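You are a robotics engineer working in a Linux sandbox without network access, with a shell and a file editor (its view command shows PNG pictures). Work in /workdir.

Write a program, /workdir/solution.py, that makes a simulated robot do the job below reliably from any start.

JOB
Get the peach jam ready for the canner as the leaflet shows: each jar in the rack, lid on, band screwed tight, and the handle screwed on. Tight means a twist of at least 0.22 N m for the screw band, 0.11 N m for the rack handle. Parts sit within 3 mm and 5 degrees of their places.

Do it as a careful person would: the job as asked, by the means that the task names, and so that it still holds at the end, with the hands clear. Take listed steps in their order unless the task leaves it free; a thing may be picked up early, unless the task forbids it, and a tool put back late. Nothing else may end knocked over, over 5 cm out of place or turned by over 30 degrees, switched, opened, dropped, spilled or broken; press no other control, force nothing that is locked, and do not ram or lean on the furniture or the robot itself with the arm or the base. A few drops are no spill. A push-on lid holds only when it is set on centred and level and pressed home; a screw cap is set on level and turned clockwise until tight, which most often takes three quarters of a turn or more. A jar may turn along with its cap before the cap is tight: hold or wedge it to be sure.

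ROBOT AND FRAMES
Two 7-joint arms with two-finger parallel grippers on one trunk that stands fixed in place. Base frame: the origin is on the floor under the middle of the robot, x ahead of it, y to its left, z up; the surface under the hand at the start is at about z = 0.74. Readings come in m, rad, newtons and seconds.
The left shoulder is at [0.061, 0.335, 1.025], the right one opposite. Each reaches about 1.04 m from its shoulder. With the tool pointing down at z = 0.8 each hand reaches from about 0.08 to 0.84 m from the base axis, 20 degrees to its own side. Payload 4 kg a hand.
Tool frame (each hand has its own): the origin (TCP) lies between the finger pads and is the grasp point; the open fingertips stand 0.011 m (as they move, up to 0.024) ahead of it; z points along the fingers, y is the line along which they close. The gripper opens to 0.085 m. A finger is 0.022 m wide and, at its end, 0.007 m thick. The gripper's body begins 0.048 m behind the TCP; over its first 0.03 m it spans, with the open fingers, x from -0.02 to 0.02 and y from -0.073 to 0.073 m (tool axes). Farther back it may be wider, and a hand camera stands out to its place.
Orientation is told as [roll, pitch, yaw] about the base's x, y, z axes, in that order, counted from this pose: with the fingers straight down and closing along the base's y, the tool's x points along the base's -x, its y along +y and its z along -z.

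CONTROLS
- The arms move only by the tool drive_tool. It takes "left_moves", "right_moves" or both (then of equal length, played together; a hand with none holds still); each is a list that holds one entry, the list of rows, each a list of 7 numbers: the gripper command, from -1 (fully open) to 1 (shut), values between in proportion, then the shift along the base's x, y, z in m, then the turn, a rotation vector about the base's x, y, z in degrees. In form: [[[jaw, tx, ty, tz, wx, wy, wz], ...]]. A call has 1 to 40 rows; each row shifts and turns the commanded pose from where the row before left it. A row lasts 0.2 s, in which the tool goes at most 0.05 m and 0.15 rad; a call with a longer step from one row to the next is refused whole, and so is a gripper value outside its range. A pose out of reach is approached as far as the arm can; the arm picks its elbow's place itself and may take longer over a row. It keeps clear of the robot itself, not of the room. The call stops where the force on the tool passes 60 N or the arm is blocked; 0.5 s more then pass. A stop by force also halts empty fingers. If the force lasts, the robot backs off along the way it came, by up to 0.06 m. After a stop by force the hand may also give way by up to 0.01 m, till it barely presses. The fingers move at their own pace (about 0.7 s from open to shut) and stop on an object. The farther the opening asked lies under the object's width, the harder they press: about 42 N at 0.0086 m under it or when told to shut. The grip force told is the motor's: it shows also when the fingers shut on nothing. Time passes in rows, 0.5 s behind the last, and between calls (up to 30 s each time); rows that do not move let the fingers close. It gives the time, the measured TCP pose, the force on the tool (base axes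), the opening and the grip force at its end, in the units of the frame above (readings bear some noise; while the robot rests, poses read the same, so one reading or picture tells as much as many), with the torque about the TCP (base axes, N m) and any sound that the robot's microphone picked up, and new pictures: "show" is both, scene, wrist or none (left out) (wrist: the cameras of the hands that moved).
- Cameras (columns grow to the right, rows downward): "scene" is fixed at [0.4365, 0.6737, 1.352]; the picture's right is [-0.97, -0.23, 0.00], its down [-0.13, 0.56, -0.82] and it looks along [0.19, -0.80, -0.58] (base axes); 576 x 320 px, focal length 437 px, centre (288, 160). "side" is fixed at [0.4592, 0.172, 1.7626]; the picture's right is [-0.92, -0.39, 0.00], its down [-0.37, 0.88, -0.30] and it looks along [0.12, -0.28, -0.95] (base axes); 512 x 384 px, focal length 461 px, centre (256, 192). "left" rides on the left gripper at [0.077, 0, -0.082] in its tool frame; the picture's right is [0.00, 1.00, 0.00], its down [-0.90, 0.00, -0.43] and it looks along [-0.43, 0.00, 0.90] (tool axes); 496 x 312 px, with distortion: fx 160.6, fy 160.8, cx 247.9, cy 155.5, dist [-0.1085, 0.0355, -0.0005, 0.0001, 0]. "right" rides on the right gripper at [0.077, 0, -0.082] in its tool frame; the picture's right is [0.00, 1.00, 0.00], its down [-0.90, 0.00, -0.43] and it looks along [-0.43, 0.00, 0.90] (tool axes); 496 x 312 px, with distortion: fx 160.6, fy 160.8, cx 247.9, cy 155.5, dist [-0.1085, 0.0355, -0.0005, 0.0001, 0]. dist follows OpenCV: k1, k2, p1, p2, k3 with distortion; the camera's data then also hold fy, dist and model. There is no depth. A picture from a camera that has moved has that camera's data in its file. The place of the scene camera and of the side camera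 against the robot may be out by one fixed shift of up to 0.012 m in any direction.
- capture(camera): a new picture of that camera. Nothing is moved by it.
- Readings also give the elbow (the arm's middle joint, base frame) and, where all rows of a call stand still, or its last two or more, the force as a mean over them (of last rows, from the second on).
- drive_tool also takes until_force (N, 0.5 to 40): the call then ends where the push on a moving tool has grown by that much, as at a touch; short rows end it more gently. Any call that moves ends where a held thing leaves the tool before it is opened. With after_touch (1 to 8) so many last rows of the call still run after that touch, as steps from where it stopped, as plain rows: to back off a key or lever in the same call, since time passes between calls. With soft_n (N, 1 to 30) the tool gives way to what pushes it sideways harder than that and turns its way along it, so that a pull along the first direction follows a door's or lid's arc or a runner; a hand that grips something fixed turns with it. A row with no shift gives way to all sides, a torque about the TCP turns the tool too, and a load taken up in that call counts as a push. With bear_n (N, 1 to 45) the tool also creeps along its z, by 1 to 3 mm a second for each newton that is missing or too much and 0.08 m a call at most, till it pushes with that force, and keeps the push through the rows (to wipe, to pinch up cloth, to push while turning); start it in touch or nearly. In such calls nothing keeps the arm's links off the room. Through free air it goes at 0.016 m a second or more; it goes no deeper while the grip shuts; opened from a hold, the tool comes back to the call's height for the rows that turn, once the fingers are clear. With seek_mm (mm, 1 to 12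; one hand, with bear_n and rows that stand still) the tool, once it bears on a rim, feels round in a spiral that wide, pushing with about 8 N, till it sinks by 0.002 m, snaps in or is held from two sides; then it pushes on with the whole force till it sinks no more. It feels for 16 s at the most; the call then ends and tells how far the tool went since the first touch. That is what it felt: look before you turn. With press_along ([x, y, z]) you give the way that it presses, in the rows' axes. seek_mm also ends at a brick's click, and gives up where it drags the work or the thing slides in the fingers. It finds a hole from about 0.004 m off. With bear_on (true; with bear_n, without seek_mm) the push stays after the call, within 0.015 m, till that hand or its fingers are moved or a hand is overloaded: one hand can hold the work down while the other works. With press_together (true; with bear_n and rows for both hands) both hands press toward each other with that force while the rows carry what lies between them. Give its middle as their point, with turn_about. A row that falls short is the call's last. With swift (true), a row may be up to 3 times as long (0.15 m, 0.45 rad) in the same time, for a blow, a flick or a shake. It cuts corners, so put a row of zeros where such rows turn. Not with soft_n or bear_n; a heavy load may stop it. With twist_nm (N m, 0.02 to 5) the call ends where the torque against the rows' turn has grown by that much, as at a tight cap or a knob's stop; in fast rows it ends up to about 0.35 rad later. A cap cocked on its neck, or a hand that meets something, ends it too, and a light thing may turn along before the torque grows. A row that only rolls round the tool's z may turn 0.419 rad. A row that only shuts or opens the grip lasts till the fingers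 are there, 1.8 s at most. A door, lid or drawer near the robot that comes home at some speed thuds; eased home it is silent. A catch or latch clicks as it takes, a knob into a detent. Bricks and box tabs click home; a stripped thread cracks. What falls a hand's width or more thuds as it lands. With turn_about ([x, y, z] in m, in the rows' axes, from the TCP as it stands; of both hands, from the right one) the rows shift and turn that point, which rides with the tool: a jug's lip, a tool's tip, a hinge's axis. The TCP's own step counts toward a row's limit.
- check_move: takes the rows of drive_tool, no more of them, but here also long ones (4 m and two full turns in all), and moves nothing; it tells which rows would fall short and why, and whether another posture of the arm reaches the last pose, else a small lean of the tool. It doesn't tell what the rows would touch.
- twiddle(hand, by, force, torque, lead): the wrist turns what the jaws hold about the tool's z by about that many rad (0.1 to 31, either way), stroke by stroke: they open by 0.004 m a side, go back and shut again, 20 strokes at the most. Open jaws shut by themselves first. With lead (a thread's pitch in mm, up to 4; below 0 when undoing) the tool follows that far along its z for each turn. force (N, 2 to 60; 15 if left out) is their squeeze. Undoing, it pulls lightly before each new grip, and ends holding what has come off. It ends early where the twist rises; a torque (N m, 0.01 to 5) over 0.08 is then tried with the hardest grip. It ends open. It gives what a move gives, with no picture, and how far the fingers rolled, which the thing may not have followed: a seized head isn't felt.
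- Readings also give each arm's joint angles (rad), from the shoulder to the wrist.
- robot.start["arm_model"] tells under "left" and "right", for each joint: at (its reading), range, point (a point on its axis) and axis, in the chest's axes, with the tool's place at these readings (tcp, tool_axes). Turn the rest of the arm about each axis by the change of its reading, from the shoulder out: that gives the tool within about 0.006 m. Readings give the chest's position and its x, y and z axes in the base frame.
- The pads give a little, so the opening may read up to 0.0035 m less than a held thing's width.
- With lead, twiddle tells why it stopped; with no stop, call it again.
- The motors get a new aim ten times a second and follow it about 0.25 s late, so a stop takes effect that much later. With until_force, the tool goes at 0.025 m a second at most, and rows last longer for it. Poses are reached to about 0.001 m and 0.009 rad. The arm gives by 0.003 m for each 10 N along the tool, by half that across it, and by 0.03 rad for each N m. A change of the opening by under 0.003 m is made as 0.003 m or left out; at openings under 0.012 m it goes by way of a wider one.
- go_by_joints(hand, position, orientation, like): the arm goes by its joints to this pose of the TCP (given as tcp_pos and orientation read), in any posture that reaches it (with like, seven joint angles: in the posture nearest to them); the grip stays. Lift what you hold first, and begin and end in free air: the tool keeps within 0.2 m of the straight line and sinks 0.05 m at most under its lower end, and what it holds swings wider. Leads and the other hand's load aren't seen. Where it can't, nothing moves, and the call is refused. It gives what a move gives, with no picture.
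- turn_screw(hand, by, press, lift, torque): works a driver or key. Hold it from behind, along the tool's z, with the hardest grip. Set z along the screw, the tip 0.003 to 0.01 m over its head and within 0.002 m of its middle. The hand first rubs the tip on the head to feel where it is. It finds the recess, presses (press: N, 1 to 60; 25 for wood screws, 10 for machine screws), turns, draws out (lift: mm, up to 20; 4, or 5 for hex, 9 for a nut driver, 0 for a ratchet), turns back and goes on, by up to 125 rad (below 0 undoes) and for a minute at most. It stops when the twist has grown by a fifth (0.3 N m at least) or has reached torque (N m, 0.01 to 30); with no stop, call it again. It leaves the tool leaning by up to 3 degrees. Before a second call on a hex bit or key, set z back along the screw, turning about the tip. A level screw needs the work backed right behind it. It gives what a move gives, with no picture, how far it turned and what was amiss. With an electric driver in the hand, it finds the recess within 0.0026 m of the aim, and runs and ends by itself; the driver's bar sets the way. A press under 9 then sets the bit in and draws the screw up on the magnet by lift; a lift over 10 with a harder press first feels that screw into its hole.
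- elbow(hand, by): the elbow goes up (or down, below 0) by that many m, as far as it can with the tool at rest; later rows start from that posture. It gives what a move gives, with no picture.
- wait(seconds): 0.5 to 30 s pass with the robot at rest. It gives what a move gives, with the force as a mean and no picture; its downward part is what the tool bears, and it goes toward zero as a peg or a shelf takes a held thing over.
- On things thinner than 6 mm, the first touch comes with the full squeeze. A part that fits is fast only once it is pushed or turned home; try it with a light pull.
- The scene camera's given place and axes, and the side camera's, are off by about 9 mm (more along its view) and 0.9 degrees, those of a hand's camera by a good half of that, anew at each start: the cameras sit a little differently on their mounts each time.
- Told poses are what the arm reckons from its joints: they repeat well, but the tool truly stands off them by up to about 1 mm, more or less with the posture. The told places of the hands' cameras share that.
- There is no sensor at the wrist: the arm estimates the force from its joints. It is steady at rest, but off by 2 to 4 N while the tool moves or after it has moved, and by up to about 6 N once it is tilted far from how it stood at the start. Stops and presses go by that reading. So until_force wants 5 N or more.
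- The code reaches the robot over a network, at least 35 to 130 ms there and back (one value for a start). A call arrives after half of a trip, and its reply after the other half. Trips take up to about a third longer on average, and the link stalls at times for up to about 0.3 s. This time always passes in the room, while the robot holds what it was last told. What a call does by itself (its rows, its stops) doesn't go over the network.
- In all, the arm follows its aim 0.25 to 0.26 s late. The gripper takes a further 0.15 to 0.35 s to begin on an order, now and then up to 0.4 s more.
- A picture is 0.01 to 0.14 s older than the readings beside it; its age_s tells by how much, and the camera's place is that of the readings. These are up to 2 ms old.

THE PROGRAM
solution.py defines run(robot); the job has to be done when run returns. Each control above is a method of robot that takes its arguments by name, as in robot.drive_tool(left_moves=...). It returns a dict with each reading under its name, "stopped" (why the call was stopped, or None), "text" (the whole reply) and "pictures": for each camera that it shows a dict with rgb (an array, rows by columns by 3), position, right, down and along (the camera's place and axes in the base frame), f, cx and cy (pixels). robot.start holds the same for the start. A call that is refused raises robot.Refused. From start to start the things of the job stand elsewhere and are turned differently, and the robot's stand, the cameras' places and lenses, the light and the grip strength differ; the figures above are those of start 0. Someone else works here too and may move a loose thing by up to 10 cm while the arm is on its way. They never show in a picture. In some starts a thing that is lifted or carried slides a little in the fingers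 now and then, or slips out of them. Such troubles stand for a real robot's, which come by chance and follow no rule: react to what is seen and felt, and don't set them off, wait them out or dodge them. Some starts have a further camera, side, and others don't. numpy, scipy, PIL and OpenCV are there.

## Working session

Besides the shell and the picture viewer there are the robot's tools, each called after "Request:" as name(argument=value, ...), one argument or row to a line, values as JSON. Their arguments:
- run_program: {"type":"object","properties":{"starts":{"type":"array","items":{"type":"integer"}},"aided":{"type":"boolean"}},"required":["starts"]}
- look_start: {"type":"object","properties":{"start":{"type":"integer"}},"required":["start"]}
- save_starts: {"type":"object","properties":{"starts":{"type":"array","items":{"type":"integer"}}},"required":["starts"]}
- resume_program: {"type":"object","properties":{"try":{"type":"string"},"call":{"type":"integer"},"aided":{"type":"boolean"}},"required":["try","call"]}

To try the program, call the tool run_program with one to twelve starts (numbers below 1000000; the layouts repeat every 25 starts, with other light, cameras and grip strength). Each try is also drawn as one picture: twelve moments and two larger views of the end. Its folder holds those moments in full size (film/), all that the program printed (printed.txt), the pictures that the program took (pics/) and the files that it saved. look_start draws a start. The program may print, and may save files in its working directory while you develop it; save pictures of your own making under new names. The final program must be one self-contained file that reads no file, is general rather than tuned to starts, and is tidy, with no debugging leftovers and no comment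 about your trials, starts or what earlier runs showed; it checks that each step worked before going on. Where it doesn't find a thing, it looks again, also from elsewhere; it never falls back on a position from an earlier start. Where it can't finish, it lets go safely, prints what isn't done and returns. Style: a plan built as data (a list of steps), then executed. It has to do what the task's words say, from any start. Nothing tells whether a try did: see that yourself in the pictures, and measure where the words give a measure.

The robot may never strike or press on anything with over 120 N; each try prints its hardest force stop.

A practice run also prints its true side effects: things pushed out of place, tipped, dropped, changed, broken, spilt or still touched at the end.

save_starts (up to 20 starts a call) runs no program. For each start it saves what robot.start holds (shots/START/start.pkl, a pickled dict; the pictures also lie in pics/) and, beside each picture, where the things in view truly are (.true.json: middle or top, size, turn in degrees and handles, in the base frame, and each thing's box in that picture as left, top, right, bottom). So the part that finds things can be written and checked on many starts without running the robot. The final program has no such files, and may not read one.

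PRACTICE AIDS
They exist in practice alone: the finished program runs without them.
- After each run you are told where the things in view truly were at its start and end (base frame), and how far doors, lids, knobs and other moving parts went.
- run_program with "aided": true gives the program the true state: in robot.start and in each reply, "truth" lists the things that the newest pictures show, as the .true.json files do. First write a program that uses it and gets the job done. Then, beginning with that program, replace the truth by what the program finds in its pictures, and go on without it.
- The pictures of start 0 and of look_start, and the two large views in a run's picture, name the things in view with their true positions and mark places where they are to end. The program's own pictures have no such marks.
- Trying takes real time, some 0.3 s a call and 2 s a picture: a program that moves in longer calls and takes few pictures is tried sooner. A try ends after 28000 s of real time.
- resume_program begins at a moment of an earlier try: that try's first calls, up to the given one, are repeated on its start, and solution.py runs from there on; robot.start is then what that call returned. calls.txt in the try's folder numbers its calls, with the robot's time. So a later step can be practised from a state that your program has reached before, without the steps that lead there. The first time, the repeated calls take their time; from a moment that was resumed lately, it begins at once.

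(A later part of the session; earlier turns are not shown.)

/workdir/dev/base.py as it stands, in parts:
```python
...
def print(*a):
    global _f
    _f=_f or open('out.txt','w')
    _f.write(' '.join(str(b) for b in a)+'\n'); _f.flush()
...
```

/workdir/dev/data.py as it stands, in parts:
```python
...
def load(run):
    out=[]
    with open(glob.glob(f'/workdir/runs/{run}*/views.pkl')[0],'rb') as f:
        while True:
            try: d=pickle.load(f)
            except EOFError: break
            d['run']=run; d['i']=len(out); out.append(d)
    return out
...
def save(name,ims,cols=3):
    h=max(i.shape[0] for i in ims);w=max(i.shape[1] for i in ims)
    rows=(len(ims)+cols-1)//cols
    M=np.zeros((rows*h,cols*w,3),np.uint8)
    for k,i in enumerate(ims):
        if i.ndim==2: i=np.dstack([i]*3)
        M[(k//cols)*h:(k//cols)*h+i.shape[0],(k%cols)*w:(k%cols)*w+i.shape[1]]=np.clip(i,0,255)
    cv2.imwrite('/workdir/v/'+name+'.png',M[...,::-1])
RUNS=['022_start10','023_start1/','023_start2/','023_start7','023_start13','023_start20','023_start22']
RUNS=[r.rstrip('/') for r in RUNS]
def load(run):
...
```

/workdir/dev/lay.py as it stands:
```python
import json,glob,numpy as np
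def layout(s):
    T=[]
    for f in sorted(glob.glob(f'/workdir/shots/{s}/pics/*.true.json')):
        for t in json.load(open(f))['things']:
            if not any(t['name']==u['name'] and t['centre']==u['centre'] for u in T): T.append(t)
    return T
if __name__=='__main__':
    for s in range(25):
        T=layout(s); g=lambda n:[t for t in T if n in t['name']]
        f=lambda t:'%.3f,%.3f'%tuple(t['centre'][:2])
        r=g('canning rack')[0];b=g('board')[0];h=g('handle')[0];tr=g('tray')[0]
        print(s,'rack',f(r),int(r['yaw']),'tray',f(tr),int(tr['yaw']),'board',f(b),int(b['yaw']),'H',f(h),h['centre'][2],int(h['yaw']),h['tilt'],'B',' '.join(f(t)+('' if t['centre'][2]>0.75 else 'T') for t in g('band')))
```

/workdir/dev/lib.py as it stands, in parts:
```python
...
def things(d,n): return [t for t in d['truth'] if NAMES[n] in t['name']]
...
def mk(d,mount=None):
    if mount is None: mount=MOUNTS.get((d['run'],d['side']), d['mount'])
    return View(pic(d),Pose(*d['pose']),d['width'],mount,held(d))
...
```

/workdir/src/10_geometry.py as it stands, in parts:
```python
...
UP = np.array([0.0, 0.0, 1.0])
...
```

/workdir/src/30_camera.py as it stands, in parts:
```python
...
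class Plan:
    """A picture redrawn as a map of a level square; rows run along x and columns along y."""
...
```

```bash
cd /workdir/dev && cat > t6.py <<'E'
from lib import *
ims=[]
for r in RUNS:
    D=[d for d in load(r) if d['side']=='right' and ('survey' in d['tag'] or 'handle_looks' in d['tag'])]
    T=sum([things(d,'handle') for d in load(r)],[])[0]; print(r,T)
    for d in (D+D)[:5]:
        v=mk(d); P=Plan(v,np.array(T['centre'])+(UP*0.057 if T['tilt']<10 else 0),0.085,0.00065); im=P.rgb.clip(0,255).astype(np.uint8); im[~P.clear,2]=120
        ims.append(im[::-1,::-1])
ims=[ims[r*5+c] for c in range(5) for r in range(7)]
save('a',ims,7)
E
python3 t6.py; python3 lay.py | cut -d' ' -f1,2,3,8-15
```

```text
022_start10 {'name': 'rack handle', 'centre': [0.814, -0.187, 0.757], 'size': [0.032, 0.032, 0.114], 'yaw': -136.0, 'tilt': 92, 'foot_top_z': [0.737, 0.777]}
023_start1 {'name': 'rack handle', 'centre': [0.693, -0.328, 0.805], 'size': [0.032, 0.032, 0.114], 'yaw': -90.0, 'tilt': 0, 'foot_top_z': [0.748, 0.862]}
023_start2 {'name': 'rack handle', 'centre': [0.811, -0.276, 0.758], 'size': [0.032, 0.032, 0.114], 'yaw': -103.0, 'tilt': 82, 'foot_top_z': [0.729, 0.786]}
023_start7 {'name': 'rack handle', 'centre': [0.711, -0.272, 0.758], 'size': [0.032, 0.032, 0.114], 'yaw': 46.0, 'tilt': 83, 'foot_top_z': [0.735, 0.781]}
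023_start13 {'name': 'rack handle', 'centre': [0.809, -0.13, 0.757], 'size': [0.032, 0.032, 0.114], 'yaw': 145.0, 'tilt': 92, 'foot_top_z': [0.733, 0.782]}
023_start20 {'name': 'rack handle', 'centre': [0.673, -0.113, 0.758], 'size': [0.032, 0.032, 0.114], 'yaw': -169.0, 'tilt': 83, 'foot_top_z': [0.733, 0.783]}
023_start22 {'name': 'rack handle', 'centre': [0.745, -0.009, 0.754], 'size': [0.032, 0.032, 0.114], 'yaw': 98.0, 'tilt': 87, 'foot_top_z': [0.728, 0.779]}
0 rack 0.716,-0.019 board 0.678,-0.296 -96 H 0.874,-0.391 0.753 172 87
1 rack 0.648,0.008 board 0.615,-0.250 -90 H 0.693,-0.328 0.805 -90 0
2 rack 0.723,0.071 board 0.665,-0.200 -90 H 0.811,-0.276 0.758 -103 82
3 rack 0.593,0.116 board 0.565,-0.150 -90 H 0.723,-0.236 0.753 -30 87
4 rack 0.668,0.027 board 0.615,-0.250 -90 H 0.758,-0.278 0.758 19 83
5 rack 0.599,-0.017 board 0.565,-0.300 -90 H 0.710,-0.364 0.757 18 92
6 rack 0.719,0.029 board 0.665,-0.250 -90 H 0.888,-0.328 0.753 144 87
7 rack 0.623,0.023 board 0.565,-0.250 -90 H 0.711,-0.272 0.758 46 83
8 rack 0.672,0.112 board 0.615,-0.150 -90 H 0.616,-0.246 0.758 -112 83
9 rack 0.698,0.113 board 0.677,-0.147 -92 H 0.758,-0.268 0.758 -102 82
10 rack 0.704,0.167 board 0.675,-0.103 -92 H 0.814,-0.187 0.757 -136 92
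11 rack 0.716,0.145 board 0.665,-0.100 -90 H 0.742,-0.199 0.757 -126 92
12 rack 0.646,-0.017 board 0.615,-0.300 -90 H 0.602,-0.406 0.761 -104 87
13 rack 0.695,0.015 board 0.665,-0.250 -90 H 0.809,-0.130 0.757 145 92
14 rack 0.697,0.127 board 0.665,-0.150 -90 H 0.820,-0.249 0.753 -9 87
15 rack 0.703,-0.049 board 0.665,-0.300 -90 H 0.827,-0.409 0.753 -15 87
16 rack 0.664,0.126 board 0.615,-0.150 -90 H 0.693,-0.228 0.805 -90 0
17 rack 0.706,-0.042 board 0.695,-0.314 -89 H 0.759,-0.409 0.758 -86 83
18 rack 0.707,0.141 board 0.684,-0.117 -91 H 0.761,-0.196 0.805 -91 0
19 rack 0.717,0.032 board 0.689,-0.245 -92 H 0.764,-0.326 0.805 -92 0
20 rack 0.694,0.035 board 0.665,-0.250 -90 H 0.673,-0.113 0.758 -169 83
21 rack 0.595,0.015 board 0.565,-0.250 -90 H 0.713,-0.115 0.753 19 87
22 rack 0.709,0.119 board 0.673,-0.159 -87 H 0.745,-0.009 0.754 98 87
23 rack 0.670,0.061 board 0.615,-0.200 -90 H 0.759,-0.293 0.757 -51 92
24 rack 0.716,0.076 board 0.673,-0.197 -91 H 0.826,-0.287 0.753 155 87Traceback (most recent call last):
  File "/workdir/dev/t6.py", line 9, in <module>
    ims=[ims[r*5+c] for c in range(5) for r in range(7)]
         ~~~^^^^^^^
IndexError: list index out of range
```

View /workdir/v/a.png

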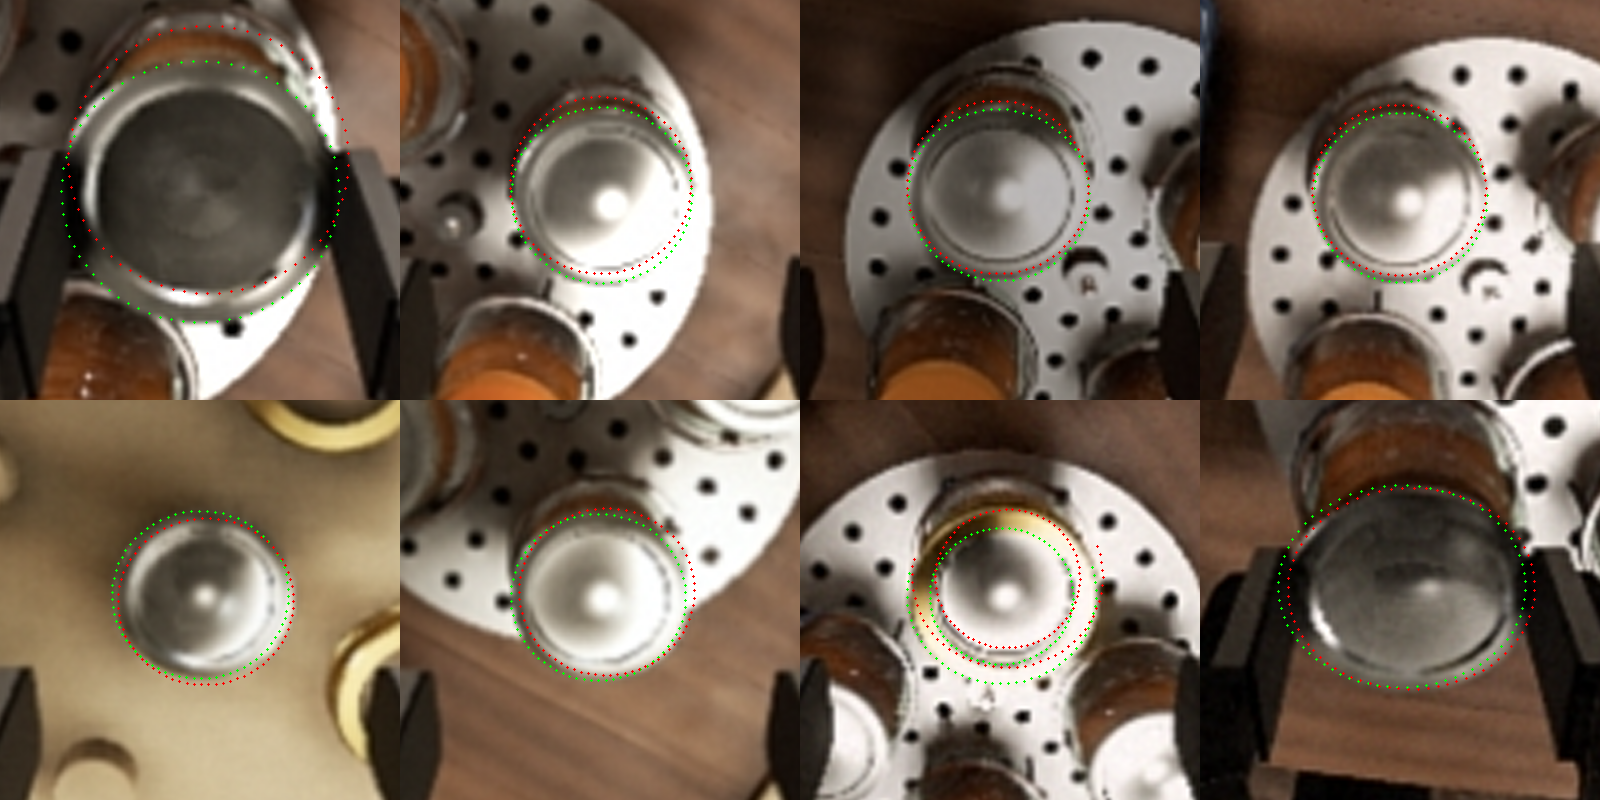

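```bash
cd /workdir/dev && sed -i 's/(D+D)\[:5\]/(D+D+D)[:5]/; s/; print(r,T)//' t6.py && python3 t6.py
```

```text
(no output)
```

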